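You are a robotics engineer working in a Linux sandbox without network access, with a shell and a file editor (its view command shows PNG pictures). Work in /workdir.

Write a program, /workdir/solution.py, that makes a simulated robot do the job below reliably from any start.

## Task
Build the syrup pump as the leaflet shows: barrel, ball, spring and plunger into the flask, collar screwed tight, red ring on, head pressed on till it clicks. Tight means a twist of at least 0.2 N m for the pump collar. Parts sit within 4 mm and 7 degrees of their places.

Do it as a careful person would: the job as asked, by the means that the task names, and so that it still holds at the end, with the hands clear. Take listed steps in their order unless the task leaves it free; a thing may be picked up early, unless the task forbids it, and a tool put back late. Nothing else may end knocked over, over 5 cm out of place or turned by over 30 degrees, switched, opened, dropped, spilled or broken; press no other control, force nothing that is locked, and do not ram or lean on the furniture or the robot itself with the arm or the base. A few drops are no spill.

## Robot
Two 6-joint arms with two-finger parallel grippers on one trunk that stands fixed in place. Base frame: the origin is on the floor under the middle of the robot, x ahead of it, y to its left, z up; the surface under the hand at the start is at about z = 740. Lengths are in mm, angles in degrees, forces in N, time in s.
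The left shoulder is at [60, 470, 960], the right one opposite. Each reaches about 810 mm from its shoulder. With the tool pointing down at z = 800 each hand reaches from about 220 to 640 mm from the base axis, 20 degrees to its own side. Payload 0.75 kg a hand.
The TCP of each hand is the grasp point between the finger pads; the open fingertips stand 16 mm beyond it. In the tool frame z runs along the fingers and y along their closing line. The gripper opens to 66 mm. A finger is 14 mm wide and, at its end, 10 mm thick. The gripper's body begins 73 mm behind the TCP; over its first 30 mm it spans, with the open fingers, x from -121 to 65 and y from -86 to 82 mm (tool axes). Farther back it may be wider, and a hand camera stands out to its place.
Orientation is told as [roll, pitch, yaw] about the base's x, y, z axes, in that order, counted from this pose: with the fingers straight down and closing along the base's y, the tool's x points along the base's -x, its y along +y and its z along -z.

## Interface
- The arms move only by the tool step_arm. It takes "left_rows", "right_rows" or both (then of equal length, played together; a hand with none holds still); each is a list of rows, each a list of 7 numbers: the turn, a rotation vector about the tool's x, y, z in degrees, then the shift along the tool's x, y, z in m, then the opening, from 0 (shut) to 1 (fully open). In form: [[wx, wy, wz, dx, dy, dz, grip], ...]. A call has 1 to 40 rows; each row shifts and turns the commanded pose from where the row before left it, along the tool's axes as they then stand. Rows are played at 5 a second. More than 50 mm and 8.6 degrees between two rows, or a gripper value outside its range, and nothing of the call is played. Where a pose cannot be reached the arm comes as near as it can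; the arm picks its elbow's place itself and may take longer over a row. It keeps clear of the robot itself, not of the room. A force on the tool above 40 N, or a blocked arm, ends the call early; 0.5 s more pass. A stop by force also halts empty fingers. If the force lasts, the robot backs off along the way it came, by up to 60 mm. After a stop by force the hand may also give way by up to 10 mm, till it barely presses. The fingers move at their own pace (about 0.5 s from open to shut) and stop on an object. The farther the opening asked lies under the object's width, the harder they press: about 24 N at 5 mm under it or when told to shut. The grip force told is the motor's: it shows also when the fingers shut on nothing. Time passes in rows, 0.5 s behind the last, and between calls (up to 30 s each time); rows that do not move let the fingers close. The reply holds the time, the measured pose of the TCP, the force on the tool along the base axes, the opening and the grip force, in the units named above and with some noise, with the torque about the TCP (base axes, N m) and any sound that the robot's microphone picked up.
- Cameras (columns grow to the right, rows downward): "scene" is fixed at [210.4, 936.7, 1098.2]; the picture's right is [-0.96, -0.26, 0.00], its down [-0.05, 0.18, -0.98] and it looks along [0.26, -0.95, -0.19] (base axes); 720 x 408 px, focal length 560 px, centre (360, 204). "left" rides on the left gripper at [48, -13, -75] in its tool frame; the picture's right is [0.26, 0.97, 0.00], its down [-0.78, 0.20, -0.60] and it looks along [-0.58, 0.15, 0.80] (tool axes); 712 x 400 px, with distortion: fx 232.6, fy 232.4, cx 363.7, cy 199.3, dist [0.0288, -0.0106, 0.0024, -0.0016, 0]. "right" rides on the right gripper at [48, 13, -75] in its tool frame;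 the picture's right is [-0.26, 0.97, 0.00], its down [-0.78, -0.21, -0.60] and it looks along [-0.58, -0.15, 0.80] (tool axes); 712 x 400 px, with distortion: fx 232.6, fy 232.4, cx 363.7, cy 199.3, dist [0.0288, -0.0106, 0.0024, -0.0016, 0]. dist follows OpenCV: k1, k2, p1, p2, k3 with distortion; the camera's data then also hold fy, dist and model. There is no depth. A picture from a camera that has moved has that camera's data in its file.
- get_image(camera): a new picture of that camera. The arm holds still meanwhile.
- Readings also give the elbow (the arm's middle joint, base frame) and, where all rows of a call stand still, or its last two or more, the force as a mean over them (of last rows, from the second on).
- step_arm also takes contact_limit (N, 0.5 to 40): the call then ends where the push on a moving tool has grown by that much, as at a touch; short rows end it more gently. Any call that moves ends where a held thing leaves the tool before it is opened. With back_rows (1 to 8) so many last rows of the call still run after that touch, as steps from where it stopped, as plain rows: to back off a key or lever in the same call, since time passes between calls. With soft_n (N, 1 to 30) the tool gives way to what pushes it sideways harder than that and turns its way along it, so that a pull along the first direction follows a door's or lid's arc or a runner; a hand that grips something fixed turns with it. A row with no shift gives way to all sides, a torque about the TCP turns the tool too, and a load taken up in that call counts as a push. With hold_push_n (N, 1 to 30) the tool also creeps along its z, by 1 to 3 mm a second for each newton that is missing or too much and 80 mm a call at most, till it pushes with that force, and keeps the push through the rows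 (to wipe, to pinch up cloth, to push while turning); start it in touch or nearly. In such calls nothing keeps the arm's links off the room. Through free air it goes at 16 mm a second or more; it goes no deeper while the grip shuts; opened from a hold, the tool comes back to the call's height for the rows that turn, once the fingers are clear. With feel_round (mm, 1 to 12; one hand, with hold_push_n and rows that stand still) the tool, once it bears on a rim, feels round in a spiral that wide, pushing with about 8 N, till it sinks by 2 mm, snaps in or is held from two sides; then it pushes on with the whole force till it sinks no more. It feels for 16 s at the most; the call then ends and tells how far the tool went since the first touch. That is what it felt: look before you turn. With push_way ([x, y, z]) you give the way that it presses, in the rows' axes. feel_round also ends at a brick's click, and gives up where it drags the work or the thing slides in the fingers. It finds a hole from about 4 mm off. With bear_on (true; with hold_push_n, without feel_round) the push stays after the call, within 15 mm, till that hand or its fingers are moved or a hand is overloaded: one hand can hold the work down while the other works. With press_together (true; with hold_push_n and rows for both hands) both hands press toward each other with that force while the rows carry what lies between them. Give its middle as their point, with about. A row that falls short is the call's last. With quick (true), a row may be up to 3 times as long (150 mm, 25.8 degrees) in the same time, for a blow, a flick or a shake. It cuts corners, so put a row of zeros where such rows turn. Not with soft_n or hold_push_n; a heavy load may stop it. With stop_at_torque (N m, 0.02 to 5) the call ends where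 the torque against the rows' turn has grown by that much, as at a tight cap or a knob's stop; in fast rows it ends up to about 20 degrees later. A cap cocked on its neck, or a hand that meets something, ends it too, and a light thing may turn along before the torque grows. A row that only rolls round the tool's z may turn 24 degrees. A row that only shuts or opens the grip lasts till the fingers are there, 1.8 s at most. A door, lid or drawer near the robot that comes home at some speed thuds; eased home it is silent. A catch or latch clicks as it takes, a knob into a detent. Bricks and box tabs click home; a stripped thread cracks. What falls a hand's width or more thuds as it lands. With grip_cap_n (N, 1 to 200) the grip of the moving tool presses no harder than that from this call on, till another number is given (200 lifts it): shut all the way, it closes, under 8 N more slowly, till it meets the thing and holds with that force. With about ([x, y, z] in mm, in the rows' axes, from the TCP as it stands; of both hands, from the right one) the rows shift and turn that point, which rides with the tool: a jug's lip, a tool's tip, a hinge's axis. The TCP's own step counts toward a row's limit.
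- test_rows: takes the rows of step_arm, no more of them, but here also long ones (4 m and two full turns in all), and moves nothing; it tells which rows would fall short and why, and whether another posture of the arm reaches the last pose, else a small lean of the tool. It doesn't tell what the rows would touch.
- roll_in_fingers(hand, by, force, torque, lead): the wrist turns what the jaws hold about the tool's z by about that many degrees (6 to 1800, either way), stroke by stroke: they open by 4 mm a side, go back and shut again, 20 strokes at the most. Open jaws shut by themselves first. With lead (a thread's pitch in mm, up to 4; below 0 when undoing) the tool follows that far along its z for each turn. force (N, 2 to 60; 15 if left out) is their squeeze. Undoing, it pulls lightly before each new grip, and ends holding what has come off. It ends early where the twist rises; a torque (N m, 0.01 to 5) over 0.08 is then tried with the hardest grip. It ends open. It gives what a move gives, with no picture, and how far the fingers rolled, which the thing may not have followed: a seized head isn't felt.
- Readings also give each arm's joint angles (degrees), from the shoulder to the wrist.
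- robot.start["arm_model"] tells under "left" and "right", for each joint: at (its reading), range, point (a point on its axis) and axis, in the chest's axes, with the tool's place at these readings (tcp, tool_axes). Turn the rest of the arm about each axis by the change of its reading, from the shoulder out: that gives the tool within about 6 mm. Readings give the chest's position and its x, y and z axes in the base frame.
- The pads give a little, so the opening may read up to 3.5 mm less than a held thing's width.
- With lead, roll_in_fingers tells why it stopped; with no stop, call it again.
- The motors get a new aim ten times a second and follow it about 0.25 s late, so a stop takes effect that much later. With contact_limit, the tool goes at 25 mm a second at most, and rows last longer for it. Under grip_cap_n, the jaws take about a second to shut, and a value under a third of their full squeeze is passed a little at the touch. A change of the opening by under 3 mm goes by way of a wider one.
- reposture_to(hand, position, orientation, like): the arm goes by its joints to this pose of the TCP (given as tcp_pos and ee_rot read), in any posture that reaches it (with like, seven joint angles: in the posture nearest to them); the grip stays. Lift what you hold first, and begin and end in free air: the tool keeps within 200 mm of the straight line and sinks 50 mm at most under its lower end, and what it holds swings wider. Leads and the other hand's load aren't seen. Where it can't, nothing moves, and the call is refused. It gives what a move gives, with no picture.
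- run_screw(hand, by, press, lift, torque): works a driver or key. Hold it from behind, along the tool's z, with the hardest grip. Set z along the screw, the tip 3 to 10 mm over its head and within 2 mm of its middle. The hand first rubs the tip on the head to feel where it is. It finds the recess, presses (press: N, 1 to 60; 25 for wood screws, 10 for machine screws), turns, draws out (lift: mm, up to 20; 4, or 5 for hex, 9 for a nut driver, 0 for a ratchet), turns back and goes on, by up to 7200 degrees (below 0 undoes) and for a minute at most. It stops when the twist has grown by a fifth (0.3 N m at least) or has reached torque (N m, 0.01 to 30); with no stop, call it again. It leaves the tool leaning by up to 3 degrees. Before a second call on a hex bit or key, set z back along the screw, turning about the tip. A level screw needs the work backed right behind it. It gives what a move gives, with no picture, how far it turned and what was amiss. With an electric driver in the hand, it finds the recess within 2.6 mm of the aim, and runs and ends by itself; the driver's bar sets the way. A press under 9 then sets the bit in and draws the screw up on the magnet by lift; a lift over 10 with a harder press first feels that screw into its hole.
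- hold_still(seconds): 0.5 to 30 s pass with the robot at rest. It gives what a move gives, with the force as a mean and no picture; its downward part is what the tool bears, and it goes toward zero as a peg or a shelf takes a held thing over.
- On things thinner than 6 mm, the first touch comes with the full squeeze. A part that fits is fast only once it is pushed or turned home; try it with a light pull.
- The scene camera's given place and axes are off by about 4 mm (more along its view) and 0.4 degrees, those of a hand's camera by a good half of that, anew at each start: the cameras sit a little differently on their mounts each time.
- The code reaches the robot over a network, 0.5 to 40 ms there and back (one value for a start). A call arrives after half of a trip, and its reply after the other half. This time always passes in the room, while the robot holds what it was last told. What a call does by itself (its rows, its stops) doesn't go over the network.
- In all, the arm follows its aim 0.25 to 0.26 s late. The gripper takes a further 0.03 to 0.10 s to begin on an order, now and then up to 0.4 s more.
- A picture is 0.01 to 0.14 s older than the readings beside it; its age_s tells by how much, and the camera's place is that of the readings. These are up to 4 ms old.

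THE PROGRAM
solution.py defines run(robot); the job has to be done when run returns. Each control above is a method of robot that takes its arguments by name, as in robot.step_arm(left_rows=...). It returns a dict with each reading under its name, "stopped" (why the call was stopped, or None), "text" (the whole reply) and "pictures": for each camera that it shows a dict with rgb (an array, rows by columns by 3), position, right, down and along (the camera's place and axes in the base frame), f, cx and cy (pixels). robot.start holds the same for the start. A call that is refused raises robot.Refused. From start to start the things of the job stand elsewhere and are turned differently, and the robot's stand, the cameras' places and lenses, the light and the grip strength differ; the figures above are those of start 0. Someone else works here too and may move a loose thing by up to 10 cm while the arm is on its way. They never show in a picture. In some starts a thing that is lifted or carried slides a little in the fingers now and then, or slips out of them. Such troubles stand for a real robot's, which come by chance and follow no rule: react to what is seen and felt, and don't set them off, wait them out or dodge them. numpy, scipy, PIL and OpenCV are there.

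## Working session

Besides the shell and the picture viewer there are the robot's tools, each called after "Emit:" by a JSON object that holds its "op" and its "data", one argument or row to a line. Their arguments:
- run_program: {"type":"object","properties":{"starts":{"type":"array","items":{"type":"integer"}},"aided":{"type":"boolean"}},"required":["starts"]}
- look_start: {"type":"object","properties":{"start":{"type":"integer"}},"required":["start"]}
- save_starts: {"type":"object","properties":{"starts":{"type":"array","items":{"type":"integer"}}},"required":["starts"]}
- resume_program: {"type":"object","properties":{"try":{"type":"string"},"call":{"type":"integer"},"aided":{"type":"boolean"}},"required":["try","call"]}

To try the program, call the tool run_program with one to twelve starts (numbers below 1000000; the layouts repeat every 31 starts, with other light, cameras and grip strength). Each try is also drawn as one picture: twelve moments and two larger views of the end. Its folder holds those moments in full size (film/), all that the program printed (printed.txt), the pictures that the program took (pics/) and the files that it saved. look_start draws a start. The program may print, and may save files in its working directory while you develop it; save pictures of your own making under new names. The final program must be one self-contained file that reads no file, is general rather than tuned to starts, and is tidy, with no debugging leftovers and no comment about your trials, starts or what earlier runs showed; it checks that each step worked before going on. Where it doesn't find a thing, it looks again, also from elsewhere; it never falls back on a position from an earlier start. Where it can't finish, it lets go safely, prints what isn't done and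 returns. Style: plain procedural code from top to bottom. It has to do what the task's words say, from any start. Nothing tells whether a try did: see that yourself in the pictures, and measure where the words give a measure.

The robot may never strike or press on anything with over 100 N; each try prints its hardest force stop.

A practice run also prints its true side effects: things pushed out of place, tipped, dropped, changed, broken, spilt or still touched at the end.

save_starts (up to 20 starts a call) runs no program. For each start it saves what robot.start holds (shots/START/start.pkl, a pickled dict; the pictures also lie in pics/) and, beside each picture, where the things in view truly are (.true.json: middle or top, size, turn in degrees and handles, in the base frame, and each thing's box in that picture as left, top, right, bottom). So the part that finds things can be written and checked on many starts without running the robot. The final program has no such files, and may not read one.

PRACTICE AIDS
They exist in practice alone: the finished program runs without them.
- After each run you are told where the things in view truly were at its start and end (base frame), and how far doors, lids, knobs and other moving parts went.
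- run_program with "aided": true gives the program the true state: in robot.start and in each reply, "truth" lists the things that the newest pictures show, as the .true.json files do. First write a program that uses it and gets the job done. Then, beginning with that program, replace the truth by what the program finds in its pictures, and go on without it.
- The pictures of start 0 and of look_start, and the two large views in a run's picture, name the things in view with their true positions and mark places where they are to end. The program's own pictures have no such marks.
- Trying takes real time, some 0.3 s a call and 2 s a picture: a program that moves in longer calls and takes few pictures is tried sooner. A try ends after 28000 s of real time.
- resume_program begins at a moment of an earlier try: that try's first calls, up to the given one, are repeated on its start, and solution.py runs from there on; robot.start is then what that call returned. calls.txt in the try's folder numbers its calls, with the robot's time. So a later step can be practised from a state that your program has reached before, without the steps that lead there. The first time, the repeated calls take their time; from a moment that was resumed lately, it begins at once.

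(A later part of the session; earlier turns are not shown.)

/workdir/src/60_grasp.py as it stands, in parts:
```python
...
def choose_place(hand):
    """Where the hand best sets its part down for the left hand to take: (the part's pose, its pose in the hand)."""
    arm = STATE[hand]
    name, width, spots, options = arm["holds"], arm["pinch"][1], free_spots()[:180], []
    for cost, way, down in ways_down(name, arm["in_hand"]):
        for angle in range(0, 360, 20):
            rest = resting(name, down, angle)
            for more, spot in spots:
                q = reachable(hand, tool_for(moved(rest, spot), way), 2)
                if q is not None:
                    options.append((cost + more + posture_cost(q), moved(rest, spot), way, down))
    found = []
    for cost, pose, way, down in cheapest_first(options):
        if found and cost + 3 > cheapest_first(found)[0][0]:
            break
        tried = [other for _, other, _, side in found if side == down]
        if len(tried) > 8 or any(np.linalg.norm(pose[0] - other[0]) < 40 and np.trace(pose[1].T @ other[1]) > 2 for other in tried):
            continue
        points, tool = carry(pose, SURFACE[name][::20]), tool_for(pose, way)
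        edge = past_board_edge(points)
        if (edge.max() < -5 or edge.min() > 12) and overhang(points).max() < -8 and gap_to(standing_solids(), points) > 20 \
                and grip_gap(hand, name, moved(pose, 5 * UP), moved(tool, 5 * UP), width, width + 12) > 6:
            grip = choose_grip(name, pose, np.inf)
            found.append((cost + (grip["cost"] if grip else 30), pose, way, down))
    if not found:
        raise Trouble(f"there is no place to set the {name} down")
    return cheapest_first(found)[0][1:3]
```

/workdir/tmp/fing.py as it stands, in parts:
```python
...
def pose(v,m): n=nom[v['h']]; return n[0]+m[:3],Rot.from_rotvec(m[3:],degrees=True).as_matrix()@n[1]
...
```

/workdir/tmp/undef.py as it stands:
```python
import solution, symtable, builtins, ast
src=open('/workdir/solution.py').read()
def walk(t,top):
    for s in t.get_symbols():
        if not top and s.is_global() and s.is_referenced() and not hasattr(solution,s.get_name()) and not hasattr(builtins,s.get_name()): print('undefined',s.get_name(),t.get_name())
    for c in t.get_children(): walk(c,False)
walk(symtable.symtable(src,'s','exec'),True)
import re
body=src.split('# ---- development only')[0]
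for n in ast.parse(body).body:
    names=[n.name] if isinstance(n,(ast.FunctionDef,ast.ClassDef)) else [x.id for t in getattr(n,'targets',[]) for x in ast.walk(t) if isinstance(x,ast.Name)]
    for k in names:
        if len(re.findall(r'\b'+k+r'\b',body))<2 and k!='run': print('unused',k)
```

```bash
cd /workdir; cat src/70_handle.py src/80_build.py
```

```text
# ---------------------------------------------------------------- taking and setting down

def grips(hand, width):
    """Whether the fingers are shut on something of this width."""
    return width - 4.5 < STATE[hand]["width"] < width + 3


def squared_up(in_hand, height):
    """The part's pose in the hand once the fingers have centred it between them."""
    axis = in_hand[1][:, 2]
    pose = nudged(in_hand, np.r_[0, 0, 0, np.degrees(np.cross(axis, unit(axis * [1, 0, 1])))], height)
    return moved(pose, -carry(pose, (0, 0, height)) * [0, 1, 0])


def shove(name, detour):
    """Shoves a part that can't be gripped where it lies, or the flask that is in the way."""
    shoved, shift, hand, tool = choose_shove(name, detour)
    park(OTHER[hand])
    reach_in(hand, tool, 0)
    shift_thing(shoved, shift)
    move_straight(hand, moved(tool, shift + 7 * unit(shift)), 2)
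    move_straight(hand, moved(tool, shift), 2)
    back_off(hand)


def take(name, detour):
    """Has a close look at the part and picks it up, with whichever hand does it better."""
    things = STATE["things"]
    grip = choose_grip(name, things[name], detour)
    if grip is None:
        sight_part(name, views_round(middle_of(name, things[name]), 70, 160))
        grip = choose_grip(name, things[name], detour)
    for _ in range(3):
        if grip is None:
            return shove(name, detour)
        hand, looked_from = grip["hand"], grip["tool"]
        park(OTHER[hand])
        set_grip(hand, FULL_OPEN)
        views = two_looks(hand, moved(looked_from, 45 * UP), solids_of(name, things[name]), standing_solids(but=(name,)))
        if misses_pump(views[-1]):
            seek_pump()
        pose = sight_part(name, views)
        grip = choose_grip(name, things[name], detour, grip)
        if grip and grip["hand"] == hand and np.linalg.norm(grip["tool"][0] - looked_from[0]) < 30 \
                and np.trace(grip["tool"][1].T @ looked_from[1]) > 2.6:
            break
    else:
        raise Trouble(f"the looks at the {name} do not agree")
    arm, (height, width) = STATE[hand], grip["pinch"]
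    reach_in(hand, moved(grip["tool"], np.maximum(pose[0] - things[name][0], [-np.inf, -np.inf, -2])), grip["opening"])
    in_hand = squared_up(relative(tool_pose(hand), pose), height)
    set_grip(hand, 0)
    if not grips(hand, width):
        set_grip(hand, grip["opening"])
        raise Trouble(f"the fingers missed the {name}")
    del things[name]
    STATE["ruled_out"].clear()
    arm.update(holds=name, in_hand=in_hand, pinch=grip["pinch"])
    move_straight(hand, moved(tool_pose(hand), 22 * UP), 4)
    back_off(hand)
    sight_load(hand, [look(hand)])


def let_go(hand, pose):
    """Opens the fingers on a part that is to stay at this pose, and backs off."""
    arm = STATE[hand]
    STATE["things"][arm["holds"]], arm["holds"] = pose, None
    set_grip(hand, arm["pinch"][1] + 12)
    back_off(hand)


def put_down(hand):
    """Sets the held part down where the left hand can take it well."""
    arm = STATE[hand]
    park(OTHER[hand])
    name, (pose, in_hand) = arm["holds"], choose_place(hand)
    hold_as(hand, in_hand)
    travel(hand, joints_for(hand, *tool_for(moved(pose, 25 * UP), in_hand)))
    sight_load(hand, [look(hand)])
    if np.trace(arm["in_hand"][1].T @ in_hand[1]) < 2.95:
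        raise Trouble(f"the {name} has turned in the fingers")
    tool = tool_for(pose, arm["in_hand"])
    move_straight(hand, moved(tool, 7 * UP), 4)
    settle(hand, moved(tool, 7 * UP), level=1.5, height=2, tries=3)
    for depth in (2, 5, 8, 11):
        move_straight(hand, moved(tool, -depth * UP), 1.2)
        if tool_pose(hand)[0][2] > tool[0][2] - depth + 2.5:
            break
    play(hand, [bearing_down(hand, arm["q"], 0)])
    if not grips(hand, arm["pinch"][1]) or tool_pose(hand)[0][2] > tool[0][2] + 7:
        raise Trouble(f"the {name} did not come down on the table")
    let_go(hand, pose)


def hold_as(hand, in_hand):
    """Takes another of the poses that come to the same for the held part."""
    arm = STATE[hand]
    pinched = carry(arm["in_hand"], (0, 0, arm["pinch"][0]))
    arm["in_hand"], arm["pinch"] = in_hand, ((pinched - in_hand[0]) @ in_hand[1][:, 2], arm["pinch"][1])


def regain():
    """After a mishap: notes what has left the fingers, and takes both hands into free air."""
    for hand in HANDS:
        arm = STATE[hand]
        name = arm["holds"]
        if name and not grips(hand, arm["pinch"][1]):
            print(f"the {name} has slipped out of the fingers")
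            place, arm["holds"] = middle_of(name, chain(tool_pose(hand), arm["in_hand"])), None
            lose_sight_of(name, place)
            if np.linalg.norm((place - on_pump(0)[0])[:2]) < 12:
                STATE["things"][name], STATE["unchecked"], STATE["slipped"] = on_pump(SEAT[name]), [name], True
        if not arm["holds"] and arm["grip"] == 0:
            set_grip(hand, arm["width"] + 14)
        try:
            back_off(hand)
        except Trouble as trouble:
            print(trouble)


# ---------------------------------------------------------------- building the pump

ORDER = ("barrel", "ball", "spring", "plunger", "collar", "ring", "head")
PITCH = 4.0

# The narrow passes on a part's way down: the height on the part that leads, and the height on the pump that it meets.
PASSES = {"barrel": ((0, 150), (64, 150)), "ball": (), "spring": ((0, 153),), "plunger": ((0, 153),),
          "collar": ((17, None), (0, 153)), "ring": ((0, None),), "head": ((0, None),)}

# Offsets for one try after another, along and across the camera's line of sight, as shares of a part's play.
PROBES = np.array([[0, 0, 0], [0.4, 0, 0], [1, 0, 0], [-1, 0, 0], [0, 1, 0], [0, -1, 0]])


def centre_line(height):
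    """The point at this height on the line that the next part has to follow."""
    point = on_pump(height)[0]
    if "plunger" not in STATE["built"]:
        return point
    foot, axes = STATE["things"]["plunger"]
    return foot + axes[:, 2] * (point[2] - foot[2]) / axes[2, 2]


def put_on(name, plan):
    """Lowers the part in the left hand into or onto the pump, and lets go of it there."""
    arm = STATE["left"]
    _, in_hand, angle, _ = plan
    hold_as("left", in_hand)
    park("right")
    look_at_pump(tool_for(on_pump(ENTRY[name] + 18, angle), in_hand))
    end = let_go_height(name, arm["in_hand"], arm["pinch"][1])
    if end is None or abs(lean_of(arm["in_hand"]) - lean_of(in_hand)) > 6 \
            or reachable("left", tool_for(on_pump(ENTRY[name] + 12, angle), arm["in_hand"])) is None:
        raise Trouble(f"the {name} has shifted in the fingers")
    deep_enough = end + 3.5 if name == "spring" else max(end + 5, LET_GO[name][1] + 3)
    line_of_sight = tool_for(on_pump(0, angle), in_hand)[1] @ (PAD - LEFT_CAMERA_PLACE)
    aside = about_z(bearing(line_of_sight)) @ PROBES[STATE["probes"]] * (3 if name == "spring" else 1.8)

    def lower(height, lead, step, offset=0.0):
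        """Brings the part's lower end to this height, with the point lead above it on the centre line."""
        tool = tool_for((centre_line(height + lead) + offset - lead * UP, about_z(angle)), arm["in_hand"])
        move_straight("left", tool, step)
        return tool

    def is_above(height):
        return chain(tool_pose("left"), arm["in_hand"])[0][2] > on_pump(height)[0][2]

    def gets_past(height, lead):
        """Lines the part up over a narrow pass and takes it through, at a second push if need be."""
        settle("left", lower(height + 3.5, lead, 3, aside), carry(arm["in_hand"], (0, 0, lead)), 0.6)
        for more in (0, 3):
            lower(max(height - 8, end) - more, lead, 1.5, aside)
            if not is_above(max(height - 4.4, deep_enough)):
                return True
        return False

    travel("left", joints_for("left", *tool_for((centre_line(ENTRY[name] + 14), about_z(angle)), arm["in_hand"])))
    stem_top = STATE["things"]["plunger"][0][2] + HEIGHT["plunger"] - on_pump(0)[0][2] if "plunger" in STATE["built"] else 0
    passed = all(gets_past((height or stem_top) - lead, lead) for lead, height in PASSES[name])
    if passed:
        if name == "ball":
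            settle("left", lower(end + 2, 6, 3), middle_of(name, arm["in_hand"]), 0.8)
        lower(end, 0, 2.5)
        view = look("left")
        sight_load("left", [view])
        passed = STATE["probes"] > 1 or not misses_pump(view)
    if not passed or is_above(deep_enough) or not grips("left", arm["pinch"][1]):
        STATE["probes"] += 1
        if grips("left", arm["pinch"][1]):
            rise = ENTRY[name] + 14 - (chain(tool_pose("left"), arm["in_hand"])[0] - on_pump(0)[0])[2]
            move_straight("left", moved(tool_pose("left"), rise * UP), 3)
        raise Trouble(f"the {name} did not go on")
    STATE["unchecked"], STATE["slipped"] = [name], False
    held = chain(tool_pose("left"), arm["in_hand"])
    let_go("left", on_pump(end, bearing(held[1][:, 0])) if name in UNFASTENED else on_pump(SEAT[name]))


def is_on(name):
    """Looks whether the part that was let go over the pump has got where it should. If not, notes where it is."""
    things, seat = STATE["things"], on_pump(SEAT[name])
    set_grip("left", FULL_OPEN)
    seen, pose = name in ("ball", "spring") and is_in_bore(name), seat
    if not seen and name != "ball":
        seen, pose = sight_on_pump(name, look_at_pump(moved(tool_pose("left"), 5 * UP)))
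        seat = on_pump(SEAT[name])
    STATE["unchecked"] = []
    if not seen:
        lose_sight_of(name, seat[0])
        return False
    high = pose[0][2] - seat[0][2]
    if -4 < high < UNFASTENED.get(name, 0) + 4.5 and np.linalg.norm((pose[0] - seat[0])[:2]) < 4 \
            and angle_between(pose[1][:, 2], UP) < 7:
        things[name] = on_pump(SEAT[name] + high * (name in UNFASTENED), bearing(pose[1][:, 0]))
        return True
    things[name] = pose
    return False


def add_part(name):
    """Gets the part onto the pump, starting over from wherever a mishap leaves it."""
    detour = 6.0
    for _ in range(24):
        try:
            hand = next((hand for hand in HANDS if STATE[hand]["holds"]), None)
            plan = hand == "left" and STATE["probes"] < len(PROBES) \
                and way_onto_pump(name, STATE[hand]["in_hand"], STATE[hand]["pinch"][1], 2)
            if plan:
                put_on(name, plan)
            elif hand:
                put_down(hand)
                detour += 6
            elif STATE["unchecked"]:
                if is_on(name):
                    STATE["built"].append(name)
                    if name in ("ball", "spring"):
                        del STATE["things"][name]
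                    return
                print(f"the {name} is not in its place")
            elif name in STATE["things"]:
                STATE["probes"] = 0
                take(name, detour)
            else:
                search(name)
        except Trouble as trouble:
            print(trouble)
            regain()
    raise Hopeless(f"the {name} could not be put on")


def plan_stroke(name, wanted):
    """The best stroke that turns a part on the pump toward the angle wanted: the tool's first pose and the angle."""
    pose, way = STATE["things"][name], 1 if wanted > 0 else -1
    pinched, steps = pose[0] + {"collar": 14, "head": 22}[name] * UP, int(np.ceil(abs(wanted) / 10))
    strokes = []
    for lean in (0, 7, -7, 14, -14, 24, -24):
        frames = [about_z(way * angle) @ about_y(180 - lean) for angle in range(0, 360, 10)]
        tools = [(pinched - 9 * axes[:, 2], axes) for axes in frames]
        postures = [reachable("left", tool, 3) for tool in tools] * 2
        for first in range(36):
            if postures[first] is None or name == "head" and abs(frames[first][:, 1] @ pose[1][:, 0]) > 0.6:
                continue
            last = first
            while last - first < steps and postures[last + 1] is not None and abs(postures[last + 1] - postures[last]).max() < 30:
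                last += 1
            cost = 10 * (1 - (last - first) / max(steps, 1)) + abs(lean) / 5 + posture_cost(postures[first]) / 3
            strokes.append((cost, tools[first], postures[first:last + 1]))
    for _, tool, path in cheapest_first(strokes)[:30]:
        if is_clear("left", path[::3], FULL_OPEN, standing_solids(but=(name,)), None, 2, 2) \
                and way_out("left", tool, FULL_OPEN, standing_solids())[0] > 2:
            return tool, way * min(abs(wanted), 10 * (len(path) - 1))
    raise Trouble(f"the {name} is out of reach for turning")


def sight_for_turning(name, wanted):
    """Looks at the part on the pump from where the hand will grip it. Returns how high it is above its seat."""
    tool = plan_stroke(name, wanted)[0]
    park("right")
    set_grip("left", FULL_OPEN)
    STATE["built"].remove(name)
    STATE["unchecked"] = [name]
    try:
        seen, pose = sight_on_pump(name, look_at_pump(moved(tool, way_out("left", tool, FULL_OPEN, standing_solids())[1])))
    finally:
        STATE["built"].append(name)
        STATE["unchecked"] = []
    if not seen:
        raise Trouble(f"the {name} is not to be seen on the pump")
    STATE["things"][name] = middle_of(name, pose) - HEIGHT[name] / 2 * UP, about_z(bearing(pose[1][:, 0]))
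    return STATE["things"][name][0][2] - on_pump(SEAT[name])[0][2]


def grip_for_turning(name, tool):
    reach_in("left", tool, FULL_OPEN)
    set_grip("left", 0)
    if not grips("left", PINCHES[name][0][1]):
        set_grip("left", FULL_OPEN)
        raise Trouble(f"the fingers missed the {name}")


def release():
    play("left", [bearing_down("left", STATE["left"]["q"], 0)])
    set_grip("left", FULL_OPEN)
    back_off("left")


def turn_on_pump(name, wanted):
    """Grips a part on the pump and turns it toward the angle wanted. Returns whether it got there in this stroke."""
    tool, angle = plan_stroke(name, wanted)
    grip_for_turning(name, tool)
    tool, pose = tool_pose("left"), STATE["things"][name]
    path = [spun(tool, pose[0], a) for a in np.linspace(0, angle, int(abs(angle) / 6) + 2)[1:]]
    if follow("left", [joints_for("left", *tool) for tool in path]):
        raise Trouble(f"the hand was stopped while it turned the {name}")
    STATE["things"][name] = spun(pose, pose[0], angle)
    return angle == wanted


def screw_stroke(press, idle):
    """Turns the collar on by one stroke. Returns the twist that it took beyond the idle torque at the hardest."""
    tool, span = plan_stroke("collar", -330)
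    grip_for_turning("collar", tool)
    tool = np.r_[tool[0][:2], tool_pose("left")[0][2]], tool[1]
    angle, twists = 0, [0.0] * 4
    while angle >= span and twists[-1] < 0.36 and min(twists[-3:]) < 0.28 and min(twists[-6:]) < 0.14:
        pose = moved(spun(tool, STATE["things"]["collar"][0], angle), PITCH * angle / 360 * UP)
        if play("left", [bearing_down("left", joints_for("left", *pose), press)] * (1 if angle else 2)):
            raise Trouble("the hand was stopped while it turned the collar")
        torque = STATE["reply"]["left_torque"][2]
        if angle and len(idle) < 25:
            idle.append(torque)
        twists.append(torque - np.median(idle) if len(idle) > 5 else 0)
        angle -= 3 if twists[-1] > 0.09 else 10
    release()
    return max(twists)


def tighten():
    """Screws the collar down till it is on its seat and has taken a firm twist."""
    idle, twist, press = [], 0.0, 6.0
    for _ in range(24):
        try:
            high = sight_for_turning("collar", -330)
            if twist > 0.26 and high < 2.5:
                return
            if twist > 0.26:
                print("the collar binds above its seat")
                turn_on_pump("collar", 120)
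                release()
                twist = 0.0
            else:
                press = min(press + 3 * (twist > 0.12), 15)
                twist = screw_stroke(press, idle)
        except Trouble as trouble:
            print(trouble)
            regain()
    raise Hopeless("the collar could not be screwed tight")


def press_home():
    """Presses the gripped head down, harder and harder, till it clicks."""
    tool = tool_pose("left")
    for force in range(4, 23, 3):
        here = np.r_[tool[0][:2], tool_pose("left")[0][2]], tool[1]
        if play("left", [bearing_down("left", joints_for("left", *here), force)] * 2):
            raise Trouble("the hand was stopped while it pressed the head")
        if STATE["reply"].get("heard"):
            play("left", [bearing_down("left", STATE["left"]["q"], force)] * 2)
            return True
    return False


def finish_head():
    """Turns the spout over the label and presses the head on till it clicks."""
    presses, clicked, STATE["label"] = 0, False, None
    for _ in range(12):
        try:
            if STATE["label"] is None:
                STATE["label"] = find_label()
            high = sight_for_turning("head", wrap(STATE["label"] - bearing(STATE["things"]["head"][1][:, 0])))
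            off = wrap(STATE["label"] - bearing(STATE["things"]["head"][1][:, 0]))
            if abs(off) < 3.5 and high < 2 and (clicked or presses > 1):
                return
            if turn_on_pump("head", off) and not (clicked and high < 2):
                clicked, presses = press_home() or clicked, presses + 1
            release()
        except Trouble as trouble:
            print(trouble)
            regain()
    raise Hopeless("the head could not be pressed home with its spout over the label")


def stand_down():
    """Sets down what is still held and takes both hands clear."""
    for hand in HANDS:
        for _ in range(3):
            try:
                if STATE[hand]["holds"]:
                    put_down(hand)
                travel(hand, REST)
                break
            except Trouble as trouble:
                print(trouble)
                regain()


def run(robot):
    begin(robot)
    done = []
    try:
        first_look()
        for name in ORDER:
            add_part(name)
            if name == "collar":
                tighten()
            if name == "head":
                finish_head()
            done.append(name)
            print(f"the {name} is in place")
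    except (Trouble, Hopeless, robot.Refused) as trouble:
        print(f"Not done: {', '.join(name for name in ORDER if name not in done)}, because {trouble}")
        regain()
    stand_down()
```

```bash
cd /workdir; cat src/65_find.py src/66_search.py
```

```text
# ---------------------------------------------------------------- finding things

SEARCH_CENTRE, SEARCH_REACH = np.array([485.0, -10.0, 0.0]), np.array([275.0, 440.0, 0.0])
CELL = 2.0

# The ways in which a part may lie: which of its own directions points down, and how many headings are tried.
RESTS = {"barrel": [((1, 0, -0.065), 48)], "ball": [((0, 0, -1), 1)],
         "spring": [((0, 0, -1), 1), ((1, 0, 0), 15)], "plunger": [((1, 0, 0.055), 36)],
         "collar": [((0, 0, -1), 1), ((0, 0, 1), 1), ((1, 0, 0), 9)], "ring": [((0, 0, -1), 1), ((1, 0, 0), 9)],
         "head": [((0, 0, -1), 24), ((0, 0, 1), 24), ((0.2, 0.96, -0.2), 24), ((0.2, -0.96, -0.2), 24)]}
LIKELY = 0.22


def on_sheet(across, up):
    return np.multiply.outer(across, [0, 1, 0]) + np.multiply.outer(up, LEAFLET_SLOPE)


def find_leaflet(views):
    """Finds the leaflet by its drawing of the pump from above, and its heading by its ruled lines."""
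    x, y, _ = circle(20).T
    round_about = np.vstack([on_sheet(-y, x)] * 2)
    middle = on_sheet(-100, 56)
    disc = np.vstack([on_sheet(radius * x, radius * y) for radius in (31, 13.5)])
    spot, shifts = np.array([620, 90, TABLE_Z + middle[2]]), shifts_within((180, 330, 0), 3)
    scores = np.concatenate([agreement(views, lambda view: (spot + disc, round_about), some, 2)
                             for some in np.array_split(shifts, 20)])
    if scores.max() < 0.22:
        return None
    across, up = np.meshgrid(np.arange(-190, 200, 10), [7, 16, 103, 190, 277, 308])
    points = np.vstack([disc + middle, on_sheet(across.ravel(), up.ravel())])
    tangents = np.vstack([round_about, on_sheet(np.ones(up.size), np.zeros(up.size))])
    spot, shifts, tries = spot + shifts[scores.argmax()], shifts_within((6, 6, 0), 2), []
    for angle in np.arange(-20, 21):
        pose = spot - about_z(angle) @ middle, about_z(angle)
        scores = agreement(views, lambda view: (carry(pose, points), tangents @ pose[1].T), shifts, 2)
        tries.append((scores.max(), moved(pose, shifts[scores.argmax()])))
    return best_of(tries)[0][1]


def upright_places(name, views, centre, reach):
    """The few places at which the pictures best show the edges of this thing standing upright."""
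    found = []
    for tile in shifts_within(reach + 40, 80) + [*centre[:2], TABLE_Z]:
        score, shift = best_shift(views, solids_of(name, (tile, np.eye(3))), shifts_within((40, 40, 0), 5), 3.5)
        found.append((score, tile + shift))
    return [place for _, place in best_of(found, 6)]


def find_flask(views, centre, reach):
    """The place at which the pictures show the flask, or None."""
    tries = []
    for place in upright_places("flask", views, centre, reach):
        score, shift = best_shift(views, solids_of("flask", (place, np.eye(3))), shifts_within((9, 9, 0), 1.5), 1.2)
        tries.append((score, place + shift))
    score, place = best_of(tries)[0]
    return place if score > 0.2 else None


def open_to_table(view, name):
    """1 where neither the fingers, the leaflet's drawings nor things other than this part are in the way."""
    mask = np.ones_like(free_of_fingers(view))
    sheet = on_sheet(*(grid.ravel() for grid in np.meshgrid(np.linspace(-210, 210, 9), np.linspace(22, 308, 7))))
    blot_out(mask, view, carry(STATE["leaflet"], sheet), view["pose"])
    blot_out_solids(mask, view, standing_solids(but=(name,)), view["pose"])
    return free_of_fingers(view) * (cv2.erode(mask, np.ones((9, 9))) if name == "spring" else mask)


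def seen_from_above(name, views, picture_of, grid, share=0.5):
    """What the pictures agree on at each point of the grid, and how many of them show it."""
    values, count = [], 0
    for view in views:
        pixels = project(view, grid)
        shown = sample(open_to_table(view, name), pixels) > 0.99
        values.append(np.where(shown[..., None], sample(picture_of(view), pixels).reshape(grid.shape[:-1] + (-1,)), 99))
        count = count + shown
    values = np.array(values)
    values.sort(0)
    rank = np.maximum(count - 1, 0)[None, ..., None] * share
    fused = sum(np.take_along_axis(values, near(rank).astype(int), 0)[0] for near in (np.floor, np.ceil)) / 2
    return np.where(count[..., None] > 0, fused, 1).astype(np.float32), count


def fine_pattern(view):
    """How strongly each spot of the picture is patterned in two directions."""
    across, down = (slope.mean(2) for slope in slopes_of(view))
    xx, yy, xy = (blur(product, 2.5) for product in (across * across, down * down, across * down))
    return np.sqrt(np.maximum((xx + yy) / 2 - np.hypot((xx - yy) / 2, xy), 0))


def clues(name, views, grid):
    """From 0 to 1, how much each point of the grid looks like this part."""
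    taken = (leaflet_distance(grid.reshape(-1, 3)) < 0).reshape(grid.shape[:2]).astype(np.uint8)
    for solid in standing_solids(but=(name,)):
        fill_hull(taken, (surface_points([solid], 4) - grid[0, 0])[:, 1::-1] / CELL, 1)
    if name == "spring":
        pattern, count = seen_from_above(name, views, fine_pattern, grid, 0.4)
        clue, taken = 1.6 * pattern[..., 0] / (pattern[..., 0] + 0.012) - 0.3, cv2.dilate(taken, np.ones((5, 5)))
    else:
        colours, count = seen_from_above(name, views, whitened, grid)
        red, green, blue = np.moveaxis(colours, -1, 0)
        if name == "ring":
            clue = ((red - green) / (red + green + 0.1) - 0.15) / 0.2
        elif name == "ball":
            clue = ((blue - red) / (blue + red + 0.1) - 0.2) / 0.2
        elif name in ("collar", "head"):
            clue = (0.42 - colours.max(-1)) / 0.12
        else:
            disc = cv2.getStructuringElement(cv2.MORPH_ELLIPSE, (17, 17))
            lighter = np.min([cv2.morphologyEx(blur(red + lift * (past_board_edge(grid) < 0), 0.8), cv2.MORPH_TOPHAT, disc)
                              for lift in (0, 0.38)], 0)
            clue = 1.4 * lighter / (lighter + 0.1) - 0.1
    return (np.clip(clue, 0, 1) * np.minimum(count / min(len(views), 2), 1) * (taken == 0)).astype(np.float32)


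def footprint(name, pose):
    """A filter that answers to the part's shape from above."""
    cells = np.round(carry(pose, SURFACE[name])[:, :2] / CELL).astype(int)
    half = abs(cells).max() + 6
    inside = np.zeros((2 * half + 1,) * 2, np.uint8)
    inside[tuple((cells + half).T)] = 1
    rim = cv2.dilate(inside, np.ones((11, 11))) - cv2.dilate(inside, np.ones((5, 5)))
    return (inside / inside.sum() - 0.6 * rim / rim.sum()).astype(np.float32)


def rests_of(name):
    return [resting(name, down, 360 * k / count) for down, count in RESTS[name] for k in range(count)]


def is_ruled_out(name, pose):
    """Whether two close looks have already missed the part at this place."""
    return sum(other == name and np.linalg.norm(place - middle_of(name, pose)) < 20 for other, place in STATE["ruled_out"]) > 1


def candidates(name, views, centre, reach):
    """Poses at which the part may lie, each after how well it answers to the clues."""
    grid = (shifts_within(reach, CELL) + [*centre[:2], 0]).reshape(2 * int(reach[0] / CELL) + 1, -1, 3)
    grid[..., 2] = floor_under(grid)
    found, maps = [], {}
    for pose in rests_of(name):
        height = 5 * round(middle_of(name, pose)[2] / 5)
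        if height not in maps:
            maps[height] = clues(name, views, grid + height * UP)
        answer = cv2.filter2D(maps[height], -1, footprint(name, pose), borderType=cv2.BORDER_CONSTANT)
        answer[grid[..., 0] < sure_corner()[0] - 45] = -1
        apart = int(HEIGHT[name] / 6) + 6
        for _ in range(4):
            i, j = np.unravel_index(answer.argmax(), answer.shape)
            found.append((float(answer[i, j]), moved(pose, grid[i, j])))
            answer[max(i - apart, 0):i + apart + 1, max(j - apart, 0):j + apart + 1] = -1
    kept = []
    for answer, pose in best_of(found, 400):
        alike = sum(np.linalg.norm(other[0] - pose[0]) < 25 and other[1][2] @ pose[1][2] > 0.9 for _, other in kept)
        if answer > 0.15 and alike < 2 and len(kept) < 60 and not is_ruled_out(name, pose):
            kept.append((answer, pose))
    if name == "plunger":
        kept += [(0.6, (np.r_[place[:2], floor_under(place)], np.eye(3)))
                 for place in upright_places(name, views, centre, reach)]
    return kept


def variations(name, pose):
    """Other ways in which the part may lie at the same place."""
    middle = middle_of(name, pose)
    poses = [moved(rest, np.r_[middle[:2], floor_under(middle)]) for rest in rests_of(name)]
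    if abs(past_board_edge(middle)) < 25 and name not in ("ball", "spring"):
        poses += [nudged(pose, np.r_[0, 0, 0, tilt * heading(angle)], HEIGHT[name] / 2)
                  for tilt in ((5,) if name == "barrel" else (18, 36)) for angle in range(0, 360, 45)]
    return poses


def clearest(name, pose, views, count=6):
    """The views that show most of the part."""
    points = carry(pose, SURFACE[name][::len(SURFACE[name]) // 40])
    shown = [sample(free_of_fingers(view), project(view, points)).sum() / np.linalg.norm(view["pose"][0] - pose[0])
             * (1 - 0.9 * hidden_by(solids_of("flask", STATE["things"]["flask"])[0], points, view["pose"][0]).mean())
             for view in views]
    return [views[k] for k in np.argsort(shown)[::-1][:count] if shown[k] > 0]


def likeness(name, pose, views, blockers):
    """How well the pictures bear out the part at this pose; over LIKELY they do."""
    score = best_shift(views, solids_of(name, pose), np.zeros((1, 3)), 1.2, blockers)[0]
    return 1.4 * score if name == "spring" else score


def along_coils(pose, views):
    """The pose of a spring that is seen from the side, slid along its axis to where the pictures are finely patterned."""
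    heights, slides = np.arange(-45.0, 46), np.arange(-16, 17)
    scores = -0.12 * len(views) * abs(slides)
    for view in views:
        pixels = project(view, carry(pose, np.outer(heights + 15, UP)))
        pattern = sample(fine_pattern(view), pixels)
        slant = np.radians(angle_between(pose[1][:, 2], view["pose"][0] - middle_of("spring", pose)))
        covered = abs(heights - slides[:, None]) < 17 + 7.6 / max(abs(np.tan(slant)), 0.5)
        scores = scores + covered @ ((pattern / (pattern + 0.012) - 0.37) * sample(free_of_fingers(view), pixels))
    return moved(pose, slides[scores.argmax()] * pose[1][:, 2])


def refine(name, pose, views):
    """Fits a loose part to the pictures. Returns its likeness and its pose."""
    blockers = in_front_of(name)
    if name == "spring":
        pose = along_coils(pose, views) if abs(pose[1][2, 2]) < 0.5 else pose
        pose = moved(pose, best_shift(views, solids_of(name, pose), shifts_within((2, 2, 1), 1), 1.2, blockers)[1])
        spread, reaches = [1, 1, 1, 0.5, 0.5, 6], (2, 1.5)
    else:
        spread, reaches = [5, 5, 3] + [0.01 if name == "ball" else 12] * 3, (4, 3, 3, 2, 1.5)
    x, _, _ = fit_pose(views, lambda x: solids_of(name, nudged(pose, x, HEIGHT[name] / 2)), spread, reaches, None, blockers, 0.6)
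    pose = nudged(pose, x, HEIGHT[name] / 2)
    return likeness(name, pose, views, blockers), pose


def best_fit(name, guesses, views, slack=6, sigma=2):
    """Tries guesses (credit, pose) against the pictures. Returns the best as (likeness + credit, credit, pose)."""
    blockers, tried = standing_solids(but=(name,)), []
    for credit, pose in guesses:
        chosen = clearest(name, pose, views)
        if chosen and gap_to(blockers[len(HOLDERS):], middle_of(name, pose)[None]) > 2:
            score, shift = best_shift(chosen, solids_of(name, pose), shifts_within((slack, slack, 2), 2), sigma, blockers)
            tried.append((score + credit, credit, moved(pose, shift), chosen))
    fits = [(-1, 0, None)]
    for _, credit, pose, chosen in best_of(tried, 4):
        score, pose = refine(name, pose, chosen)
        fits.append((score + credit, credit, pose))
    return best_of(fits)[0]


def find_part(name, views, centre, reach):
    """The pose at which the pictures show this part, or None."""
    guesses = [(0.3 * answer, pose) for answer, pose in candidates(name, views, centre, reach)]
    score, credit, pose = best_fit(name, guesses, views)
    if pose is not None:
        others = best_fit(name, [(credit, other) for other in variations(name, pose)], views, 8)
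        score, credit, pose = best_of([(score, credit, pose), others])[0]
    return pose if score > (0.26 if name == "spring" else 0.38) else None


# ---------------------------------------------------------------- looking round

LOOKOUTS = {"left": [[70, -3, 121, -42, 52, 99], [55, 32, 59, 8, 95, 40], [63, 36, 50, 0, 80, 60],
                     [54, 45, 39, -15, 71, 28], [42, 3, 110, 43, 49, -58], [2, 6, 107, 46, 63, -73],
                     [22, -2, 105, 8, 71, -84], [40, 5, 106, -27, 45, -24]],
            "right": [[60, -25, 134, -40, 62, 18], [36, 16, 91, 17, 52, 76], [57, 33, 63, -24, 82, 91],
                      [57, 51, 31, -25, 78, 61], [46, 41, 37, 3, 98, 7], [42, 29, 67, -16, 106, -69],
                      [25, 6, 109, 52, 41, -45], [22, 4, 107, 31, 39, -20]]}
OTHER_LOOKOUTS = ([7, -9, 0, 0, 0, 0], [-7, -9, 0, 0, 0, 0])
LABEL_ARC = 91


def tour(hand, offset):
    """Views of the table from the hand's lookouts, with this offset to the joints."""
    arm, views = STATE[hand], []
    if not arm["holds"]:
        set_grip(hand, 0)
    for q in np.add(LOOKOUTS[hand], offset, dtype=float):
        if is_clear(hand, [q], arm["width"], standing_solids(), load_of(hand), 15, 15):
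            travel(hand, q)
            views.append(look(hand))
    return views


def survey(offset):
    views = []
    for hand in HANDS:
        park(OTHER[hand])
        views += tour(hand, offset)
    park("right")
    return views


def views_round(place, radius, height):
    """Views of a place from those sides that the nearer arm can reach."""
    hand = min(HANDS, key=lambda hand: np.linalg.norm(place - shoulder(hand)))
    park(OTHER[hand])
    set_grip(hand, FULL_OPEN)
    inward = bearing(shoulder(hand) - place)
    views = [look_from(hand, place + radius * heading(inward + angle) + height * UP, place)
             for angle in (-150, -95, -35, 35, 95, 150)]
    return [view for view in views if view]


def on_floor(name, pose):
    """The pose made upright if it nearly is, and set on the floor if it is near to it."""
    axis = pose[1][:, 2]
    upright = UP if axis[2] > 0 else -UP
    if angle_between(axis, upright) < 7:
        pose = nudged(pose, np.r_[0, 0, 0, np.degrees(np.cross(axis, upright))], HEIGHT[name] / 2)
    gap = floor_distance(carry(pose, SURFACE[name])).min()
    return moved(pose, -gap * UP) if gap < 20 else pose


def first_look():
    """Calibrates arms and cameras, and finds the board, the leaflet, the flask and the parts."""
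    views, open_fingers = [], {hand: [make_view(hand, STATE[hand]["first picture"])] for hand in HANDS}
    for hand in HANDS:
        park(hand)
        renew_command(hand)
    for hand in HANDS:
        views += tour(hand, 0)
        for width in (30, FULL_OPEN):
            set_grip(hand, width)
            open_fingers[hand].append(look(hand))
        calibrate_mount(hand, open_fingers[hand])
        park(hand)
    for offset in (None,) + OTHER_LOOKOUTS:
        views += survey(offset) if offset else []
        if calibrate_joints(views):
            STATE["leaflet"], flask = find_leaflet(views), find_flask(views, SEARCH_CENTRE, SEARCH_REACH)
            if STATE["leaflet"] is not None and flask is not None:
                break
    else:
        raise Hopeless("the board, the leaflet or the flask is not to be seen")
    STATE["things"]["flask"] = flask, np.eye(3)
    for name in ("ring", "ball", "collar", "head", "barrel", "plunger", "spring"):
        pose = find_part(name, views, SEARCH_CENTRE, SEARCH_REACH)
        if pose is not None:
            STATE["things"][name] = on_floor(name, pose)


def search(name):
    """Looks for a part round the place where it was last, then all over the table, then behind the flask."""
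    near = np.array([135.0, 135.0, 0.0])
    for where in ("last place", 0, "flask", *OTHER_LOOKOUTS):
        if where == "last place" and name not in STATE["last place"]:
            continue
        if where in ("last place", "flask"):
            centre = STATE["last place"][name] if where == "last place" else STATE["things"]["flask"][0]
            centre = np.r_[centre[:2], TABLE_Z]
            views, reach = views_round(centre, 120, 250), near
        else:
            views, centre, reach = survey(where), SEARCH_CENTRE, SEARCH_REACH + [30, 60, 0]
        pose = find_part(name, views, centre, reach) if views else None
        if pose is not None:
            STATE["things"][name] = on_floor(name, pose)
            return
    raise Hopeless(f"the {name} is not to be found")


def lose_sight_of(name, place):
    STATE["things"].pop(name, None)
    STATE["last place"][name] = place


def sight_part(name, views):
    """Fits a loose part and its neighbours to close views. Returns the part's pose as these views have it."""
    things = STATE["things"]
    guesses = [(0.03, things[name])] + [(0, pose) for pose in variations(name, things[name])]
    score, credit, pose = best_fit(name, guesses, views, 14, 3.5)
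    if score - credit < LIKELY:
        STATE["ruled_out"].append((name, middle_of(name, things[name])))
        lose_sight_of(name, middle_of(name, things[name]))
        raise Trouble(f"the {name} is not where it was")
    things[name] = on_floor(name, pose)
    for other in set(things) - {name, "flask", *STATE["built"]}:
        if gap_to(solids_of(other, things[other]), carry(pose, SURFACE[name][::20]), 0, 50) < 50:
            score, _, fitted = best_fit(other, [(0, things[other])], views, 6, 3.5)
            if score > 1.5 * LIKELY:
                things[other] = on_floor(other, fitted)
    if gap_to(pump_solids(), carry(pose, SURFACE[name][::20]), 0, 50) < 50:
        score, shift = best_shift(views, pump_solids(), shifts_within((6, 6, 0), 1), 2, toll=0.005)
        if score > LIKELY:
            shift_thing("flask", shift)
    return moved(things[name], (middle_of(name, pose) - middle_of(name, things[name])) * [1, 1, name != "spring"])


def sight_load(hand, views):
    """Fits the held part's pose in the hand to these views."""
    arm = STATE[hand]
    name, height = arm["holds"], arm["pinch"][0]
    own = [{**{key: view[key] for key in ("hand", "rgb", "width", "lens")}, "pose": camera_in_tool(hand), "load": [],
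            "white": table_colour(view)} for view in views]
    start, slack, spread, leans = arm["in_hand"], (10, 0, 10), [1.5, 0.7, 1.5, 1, 3, 1], range(-54, 55, 3)
    if name == "ball":
        slack, spread, leans = (5, 0, 0), [1.5, 0.7, 0.01, 0.01, 0.01, 0.01], [0]
    elif name == "spring":
        spread, leans = [0.2, 0.2, 0.01, 0.01, 0.01, 0.01], [0]
        if abs(start[1][2, 2]) < 0.5:
            start, slack = along_coils(start, own), (3, 0, 0)
    tries = []
    for lean in leans:
        pose = nudged(start, [0, 0, 0, 0, lean, 0], height)
        score, shift = best_shift(own, solids_of(name, pose), shifts_within(slack, 1), 2.5, toll=0.006)
        tries.append((score - (0.002 if name == "barrel" else 0.005) * abs(lean), moved(pose, shift)))
    pose = best_of(tries)[0][1]
    x = fit_pose(own, lambda x: solids_of(name, nudged(pose, x, height)), spread, (4, 3, 2, 1.5), looseness=0.1)[0]
    arm["in_hand"] = nudged(pose, x, height)
    for view in views:
        view["load"] = solids_of(name, arm["in_hand"])
        del view["free"]
    return likeness(name, arm["in_hand"], own, ())


def sight_pump(views):
    """Moves the pump to where these views show its top, and finds how its stem leans. Returns whether they show it."""
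    things, loose = STATE["things"], unchecked_solids()
    shift = best_shift(views, pump_solids(), shifts_within((14, 14, 4), 2), 3.5, loose, 0.002)[1]
    top = [(profile, moved(pose, shift)) for profile, pose in pump_solids(but=("flask",)) or pump_solids()]
    hiding = [(profile, moved(pose, shift)) for profile, pose in loose + pump_solids()[:bool(STATE["built"])]]
    x = fit_pose(views, lambda x: [(profile, moved(pose, x)) for profile, pose in top], [2, 2, 2], (5, 3, 2, 1.5, 1.5),
                 None, hiding, 0.1)[0]
    if best_shift(views, [(profile, moved(pose, x)) for profile, pose in top], np.zeros((1, 3)), 1.2, hiding)[0] < 0.16:
        return False
    shift_thing("flask", shift + x)
    if "plunger" in STATE["built"] and "head" not in things.keys() & {*STATE["built"], *STATE["unchecked"]}:
        stem = things["plunger"]
        x = fit_pose(views, lambda x: solids_of("plunger", nudged(stem, np.r_[x, 0], 0)), [0.5, 0.5, 1, 2, 2],
                     (4, 3, 2, 1.5), None, in_front_of("plunger"), 0.1)[0]
        things["plunger"] = nudged(stem, np.r_[x, 0], 0)
    return True


def misses_pump(view):
    """Whether the view ought to show the pump and doesn't."""
    return len(edges_seen(view, pump_solids(), unchecked_solids(), 5)[0]) > 35 \
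        and best_shift([view], pump_solids(), shifts_within((8, 8, 0), 2), 2.5, unchecked_solids())[0] < 0.11


def seek_pump():
    """Looks for the flask all over the table; if it has been moved, the step in hand has to begin anew."""
    STATE["label"] = None
    for offset in OTHER_LOOKOUTS:
        place = find_flask(survey(offset), SEARCH_CENTRE, SEARCH_REACH + [30, 60, 0])
        if place is not None:
            shift = place - STATE["things"]["flask"][0]
            shift_thing("flask", shift)
            if np.linalg.norm(shift) > 12:
                raise Trouble("the flask was not where it had been")
            return
    raise Hopeless("the flask is not to be found")


def look_at_pump(tool):
    """Has two looks at the pump from near this pose of the left hand; seeks the pump anew if it isn't there."""
    things = STATE["things"]
    wanted = [name for name in STATE["built"] + STATE["unchecked"] if name in things] or ["flask"]
    views = two_looks("left", tool, [solid for name in wanted for solid in solids_of(name, things[name])],
                      standing_solids(but=wanted))
    if STATE["left"]["holds"]:
        sight_load("left", views)
    if not sight_pump(views) or misses_pump(views[-1]):
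        seek_pump()
        raise Trouble("the pump could not be made out")
    return views


def sight_on_pump(name, views):
    """Fits a part that should be on the pump. Returns whether the views show it, and its pose."""
    def fits(heights, reach):
        tries = []
        for guess in [on_pump(height, angle) for height in heights for angle in range(0, 360, 10 if name == "head" else 360)]:
            score, shift = best_shift(views, solids_of(name, guess), shifts_within(reach, 1.5), 3, in_front_of(name), 0.002)
            tries.append((score, moved(guess, shift)))
        return [refine(name, pose, views) for _, pose in best_of(tries, 2)]

    higher = np.arange(150 if name == "spring" else SEAT[name] + 9, ENTRY[name] + 12, 24)
    seated = [] if name == "spring" else fits([SEAT[name], SEAT[name] + UNFASTENED.get(name, 1)], (3, 3, 2))
    score, pose = best_of([(1.2 * score, pose) for score, pose in seated] + fits(higher, (3, 3, 12)))[0]
    return score > 1.1 * LIKELY, pose


def bore_colours(view):
    """In a view straight down the barrel, the share of blue in its middle, and how light it is at the least round that."""
    barrel = solids_of("barrel", STATE["things"]["barrel"])
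    shift = best_shift([view], barrel, shifts_within((4, 4, 0), 0.25), 1.2, in_front_of("barrel"))[1]
    rings = carry(moved(on_pump(90), shift), np.linspace(0.5, 9.5, 19)[:, None, None] * circle(36))
    red, _, blue = np.moveaxis(sample(blur(whitened(view), 0.5), project(view, rings)), -1, 0)
    grey = red[14:][(blue[14:] < 1.3 * red[14:] + 0.02) & (red[14:] > 0)]
    return (blue[:10] > 1.6 * red[:10] + 0.02).mean(), np.percentile(grey, 15) if len(grey) else 0


def is_in_bore(name):
    """Looks down the barrel: the ball shows blue, and the spring's coils hide the dark floor round the ball."""
    mouth = on_pump(ENTRY[name])[0]
    for view in filter(None, (look_from("left", mouth + height * UP, mouth) for height in (110, 135, 160))):
        blue, floor = bore_colours(view)
        if name == "ball":
            STATE["bare floor"] = floor
        if blue > 0.15 and (name == "ball" or floor > (1.25 if STATE["slipped"] else 1.03) * STATE["bare floor"]):
            return True
    return False


def label_votes(view):
    """For each heading round the flask, how much this view speaks for (above 0) or against the label's brown band."""
    flask = STATE["things"]["flask"]
    flask = moved(flask, best_shift([view], solids_of("flask", flask), shifts_within((6, 6, 0), 0.5), 1.5, toll=0.004)[1])
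    points = carry(flask, 47.5 * circle(360) + np.arange(68, 90, 3)[:, None, None] * UP)
    pixels = project(view, points)
    red, _, blue = np.moveaxis(sample(blur(whitened(view), 0.7), pixels), -1, 0)
    brown = np.clip((((red - blue) / (red + blue + 0.05)).max(0) - 0.09) / 0.05, -1, 1)
    facing = (unit(view["pose"][0] - points[3]) * circle(360)).sum(1)
    return brown * np.maximum(facing - facing.max() / 4, 0) * (sample(free_of_fingers(view), pixels) > 0.99).all(0)


def find_label():
    """The heading of the flask's label."""
    middle = on_pump(78)[0]
    set_grip("left", FULL_OPEN)
    votes, side = np.zeros(360), bearing(shoulder("left") - middle)
    for _ in range(7):
        eyes = [middle + radius * heading(side + aside) + height * UP
                for aside in (0, 20, -20, 40, -40, 60, -60, 85, -85) for radius, height in ((170, 150), (130, 170), (100, 190))]
        view = next(filter(None, (look_from("left", eye, middle) for eye in eyes)), None)
        if view:
            votes += label_votes(view)
        within = LABEL_ARC * ndimage.uniform_filter1d(votes, LABEL_ARC, mode="wrap")
        label = (within + 0.01 * ndimage.gaussian_filter1d(within, 30, mode="wrap")).argmax()
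        if within[label] > 5 and abs(wrap(label - side)) < 15:
            return label
        side = label
    raise Trouble("the label is not to be seen")
```

```bash
cd /workdir; cat build.sh; cat dev_wrap.py | head -80; awk 'length>130{print FILENAME": "FNR": "length}' src/*.py; ls runs | tail -15; df -h . | tail -1
```

```text
#!/bin/bash
# build.sh [extra files...] : development build
cat src/*.py "$@" dev_wrap.py > solution.py
python3 -m py_compile solution.py

# ---- development only
import pickle as _pickle, traceback as _tb, time as _time, copy as _copy
class _Rec:
    def __init__(s,r): s.r=r; s.start=r.start; s.Refused=r.Refused; s.log=[]; s.n=0; s.t=0; s._put('start',{},r.start)
    def _put(s,name,kw,rep):
        s.t=rep.get('time',s.t)
        d={k:v for k,v in rep.items() if k!='pictures'}; d['pictures']={c:{k:v for k,v in p.items() if k!='rgb'} for c,p in (rep.get('pictures') or {}).items()}
        s.log.append(dict(n=s.n,name=name,kw=kw,rep=d,cal={h:{k:np.copy(v) for k,v in STATE[h].items() if k in('offsets','flex','mount','command','q','width')} for h in HANDS if h in STATE}))
        if rep.get('heard') or rep.get('stopped'): _say('!!',name,rep.get('heard'),rep.get('stopped'))
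    def __getattr__(s,name):
        def f(**kw):
            s.n+=1; rep=getattr(s.r,name)(**kw); s._put(name,kw,rep); return rep
        return f
NOTES=[]; SNAPS=[]; _R=[]
def _say(*a):
    if _R:
        with open('dev.txt','a') as f: _print(f'[{_R[0].n} {_R[0].t:.0f}s]',*a,file=f)
import builtins as _b
_print=_b.print
def print(*a):
    _print(*a)
    with open('dev.txt','a') as f: _print(*a,file=f)
def truth(name):
    for e in _R[0].log[::-1]:
        for t in e['rep'].get('truth') or []:
            if name==t['name'].split()[-1]: return t
def _tr(name):
    t,f=truth(name),truth('flask')
    if not t or not f: return ''
    d=np.array(t['centre'],float)-f['centre']+[0,0,75]
    if name=='head': d-=19.5*heading(t['yaw']-90)
    return f"<true d{d[:2]} low {d[2]-HEIGHT[name]/2:.1f} tilt {t['tilt']} relyaw {wrap(t['yaw']-f['yaw']):.0f}>"
def _inh(h,n):
    t=truth(n)
    if not t: return ''
    P=chain(tool_pose(h),STATE[h]['in_hand']); c=carry(P,[19.5*(n=='head'),0,HEIGHT[n]/2])
    return f"<err {(c-t['centre']).round(1)} tilt {angle_between(P[1][:,2],UP):.0f}/{t['tilt']}>"
def _snap(tag):
    s={k:_copy.deepcopy(v) for k,v in STATE.items() if k not in('robot','reply','left','right')}
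    for h in HANDS: s[h]={k:_copy.deepcopy(v) for k,v in STATE[h].items() if k!='first picture'}
    SNAPS.append((_R[0].n,tag,s))
def _note(tag,views,solids):
    for v in views: NOTES.append((tag,v.get('n'),v['pose'],solids))
def _hook(name,before=None,after=None):
    f=globals()[name]
    def g(*a,**k):
        c=before(*a,**k) if before else None
        r=f(*a,**k)
        if after: after(r,c,*a,**k)
        return r
    globals()[name]=g
def _p(name,pose): return f"{middle_of(name,pose)} ax{pose[1][:,2]}"
def _hooks():
    T=lambda: STATE['things']
    _hook('look',None,lambda r,c,h: r.update(n=_R[0].n))
    _hook('first_look',None,lambda r,c: _say('found',{n:middle_of(n,p).round().tolist() for n,p in T().items()}))
    _hook('add_part',lambda n:(_snap('add '+n),_say('== add',n)))
    _hook('tighten',lambda:(_snap('tighten'),_say('== tighten')))
    _hook('finish_head',lambda:(_snap('finish'),_say('== finish head')))
    _hook('search',lambda n:(_snap('search '+n),_say('search',n)),lambda r,c,n:_say('  ->',_p(n,T()[n])))
    _hook('take',lambda n,d:_snap('take '+n),lambda r,c,n,d:_say('took',n,[(h,STATE[h]['width'],STATE['reply'][h+'_gripper_force']) for h in HANDS if STATE[h]['holds']]))
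    _hook('choose_grip',None,lambda g,c,n,p,d,like=None: like and _say('grip',g and f"{g['hand']} cost {g['cost']:.1f} gap {g['gap']:.1f} pinch {g['pinch']} tilt {angle_between(g['tool'][1][:,2],-UP):.0f}"))
    _hook('sight_part',lambda n,V:(_snap('sight '+n),T()[n])[1],lambda r,c,n,V:(_note('part '+n,V,solids_of(n,r)),_say('sight',n,'moved',middle_of(n,r)-middle_of(n,c),'ax',r[1][:,2],'like %.2f'%likeness(n,r,V,standing_solids(but=(n,))))))
    def ld(r,c,h,V):
        a=STATE[h]; n=a['holds']; _say('load',n,'like %.2f'%r,'d',carry(a['in_hand'],(0,0,a['pinch'][0]))-carry(c,(0,0,a['pinch'][0])),'lean %.1f>%.1f'%(lean_of(c),lean_of(a['in_hand'])),'y %.1f'%np.degrees(a['in_hand'][1][1,2]),'w',a['width'],_inh(h,n))
        _note('load '+n,V[-1:],solids_of(n,chain(true_pose(h,V[-1]['q']),a['in_hand'])))
    _hook('sight_load',lambda h,V:STATE[h]['in_hand'],ld)
    _hook('sight_pump',lambda V:(_snap('pump'),T()['flask'][0])[1],lambda r,c,V:(_note('pump',V,pump_solids()),_say('pump',r,'d',T()['flask'][0]-c,'like %.2f'%best_shift(V,pump_solids(but=('flask',)) or pump_solids(),np.zeros((1,3)),1.2,[s for n in STATE['unchecked']+['flask']*bool(STATE['built']) for s in solids_of(n,T()[n])])[0],T()['plunger'][1][:,2] if 'plunger' in STATE['built'] else '')))
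    _hook('sight_on_pump',None,lambda r,c,n,V:(_note('on '+n,V,solids_of(n,r[1])),_say('on pump',n,r[0],'at',r[1][0]-T()['flask'][0],'tilt %.1f'%angle_between(r[1][1][:,2],UP),'yaw %.1f'%bearing(r[1][1][:,0]),'like %.2f'%likeness(n,r[1],V,standing_solids(but=(n,))),_tr(n))))
    _hook('bore_colours',None,lambda r,c,v:(_note('bore '+STATE['unchecked'][0],[v],solids_of('barrel',T()['barrel'])),_say('bore',np.array(r))))
    _hook('is_in_bore',None,lambda r,c,n:_say('in bore',n,r,_tr(n)))
    _hook('choose_shove',None,lambda r,c,n,d:_say('SHOVE',n,r[:3],'tilt %.0f'%angle_between(r[3][1][:,2],-UP)))
    _hook('put_on',lambda n,p:(_snap('put '+n),_say('put on',n,'lean %.0f'%lean_of(p[1]),'angle',p[2],'end',p[3])))
    _hook('put_down',lambda h:(_snap('down'),_say('put down',h)))
    _hook('let_go',lambda h,p:_say('let go',STATE[h]['holds'],'held at',middle_of(STATE[h]['holds'],chain(tool_pose(h),STATE[h]['in_hand']))-middle_of(STATE[h]['holds'],p),'F',STATE['reply'][h+'_ft_force']))
    _hook('settle',None,lambda r,c,*a,**k: (np.hypot(*r[:2])>1.3 or abs(r[2])>3) and _say('settle left',r))
    _hook('screw_stroke',lambda *a:_R[0].n,lambda r,c,*a:_say('stroke twist',r,'tq',' '.join('%d'%round(100*e['rep']['left_torque'][2]) for e in _R[0].log[c:] if 'left_rows' in e['kw'] and e['kw']['left_rows'][0][6]==0),'grip',max(e['rep'].get('left_gripper_force',0) for e in _R[0].log[c:])))
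    _hook('find_label',None,lambda r,c:_say('label',r,'true',truth('flask') and wrap(truth('flask')['yaw']-90)))
    _hook('press_home',None,lambda r,c:_say('pressed',r,STATE['reply']['left_ft_force']))
src/60_grasp.py: 289: 132
034_start136
034_start137
034_start139
035_start121
035_start140
035_start142
035_start143
035_start144
035_start147
035_start148
035_start149
035_start153
035_start154
035_start155
035_start92
/dev/vda        252G  3.7G   78G   5% /
```

```bash
cd /workdir; python3 - <<'E'
p='src/60_grasp.py'
s=open(p).read()
old="""        if len(tried) > 8 or any(np.linalg.norm(pose[0] - other[0]) < 40 and np.trace(pose[1].T @ other[1]) > 2 for other in tried):
"""
new="""        alike = any(np.linalg.norm(pose[0] - other[0]) < 40 and np.trace(pose[1].T @ other[1]) > 2 for other in tried)
        if alike or len(tried) > 8:
"""
assert old in s
open(p,'w').write(s.replace(old,new))
E
cat > final.sh <<'E'
#!/bin/bash
cat src/*.py > solution.py
python3 -m py_compile solution.py && md5sum solution.py
E
chmod +x final.sh; ./final.sh; python3 tmp/undef.py; grep -n "open(\|truth\|pickle\|import " solution.py
```

```text
2561512632989299b48cce2d7907ae82  solution.py
5:import cv2
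6:import numpy as np
7:from scipy import ndimage
8:from scipy.spatial.transform import Rotation
```

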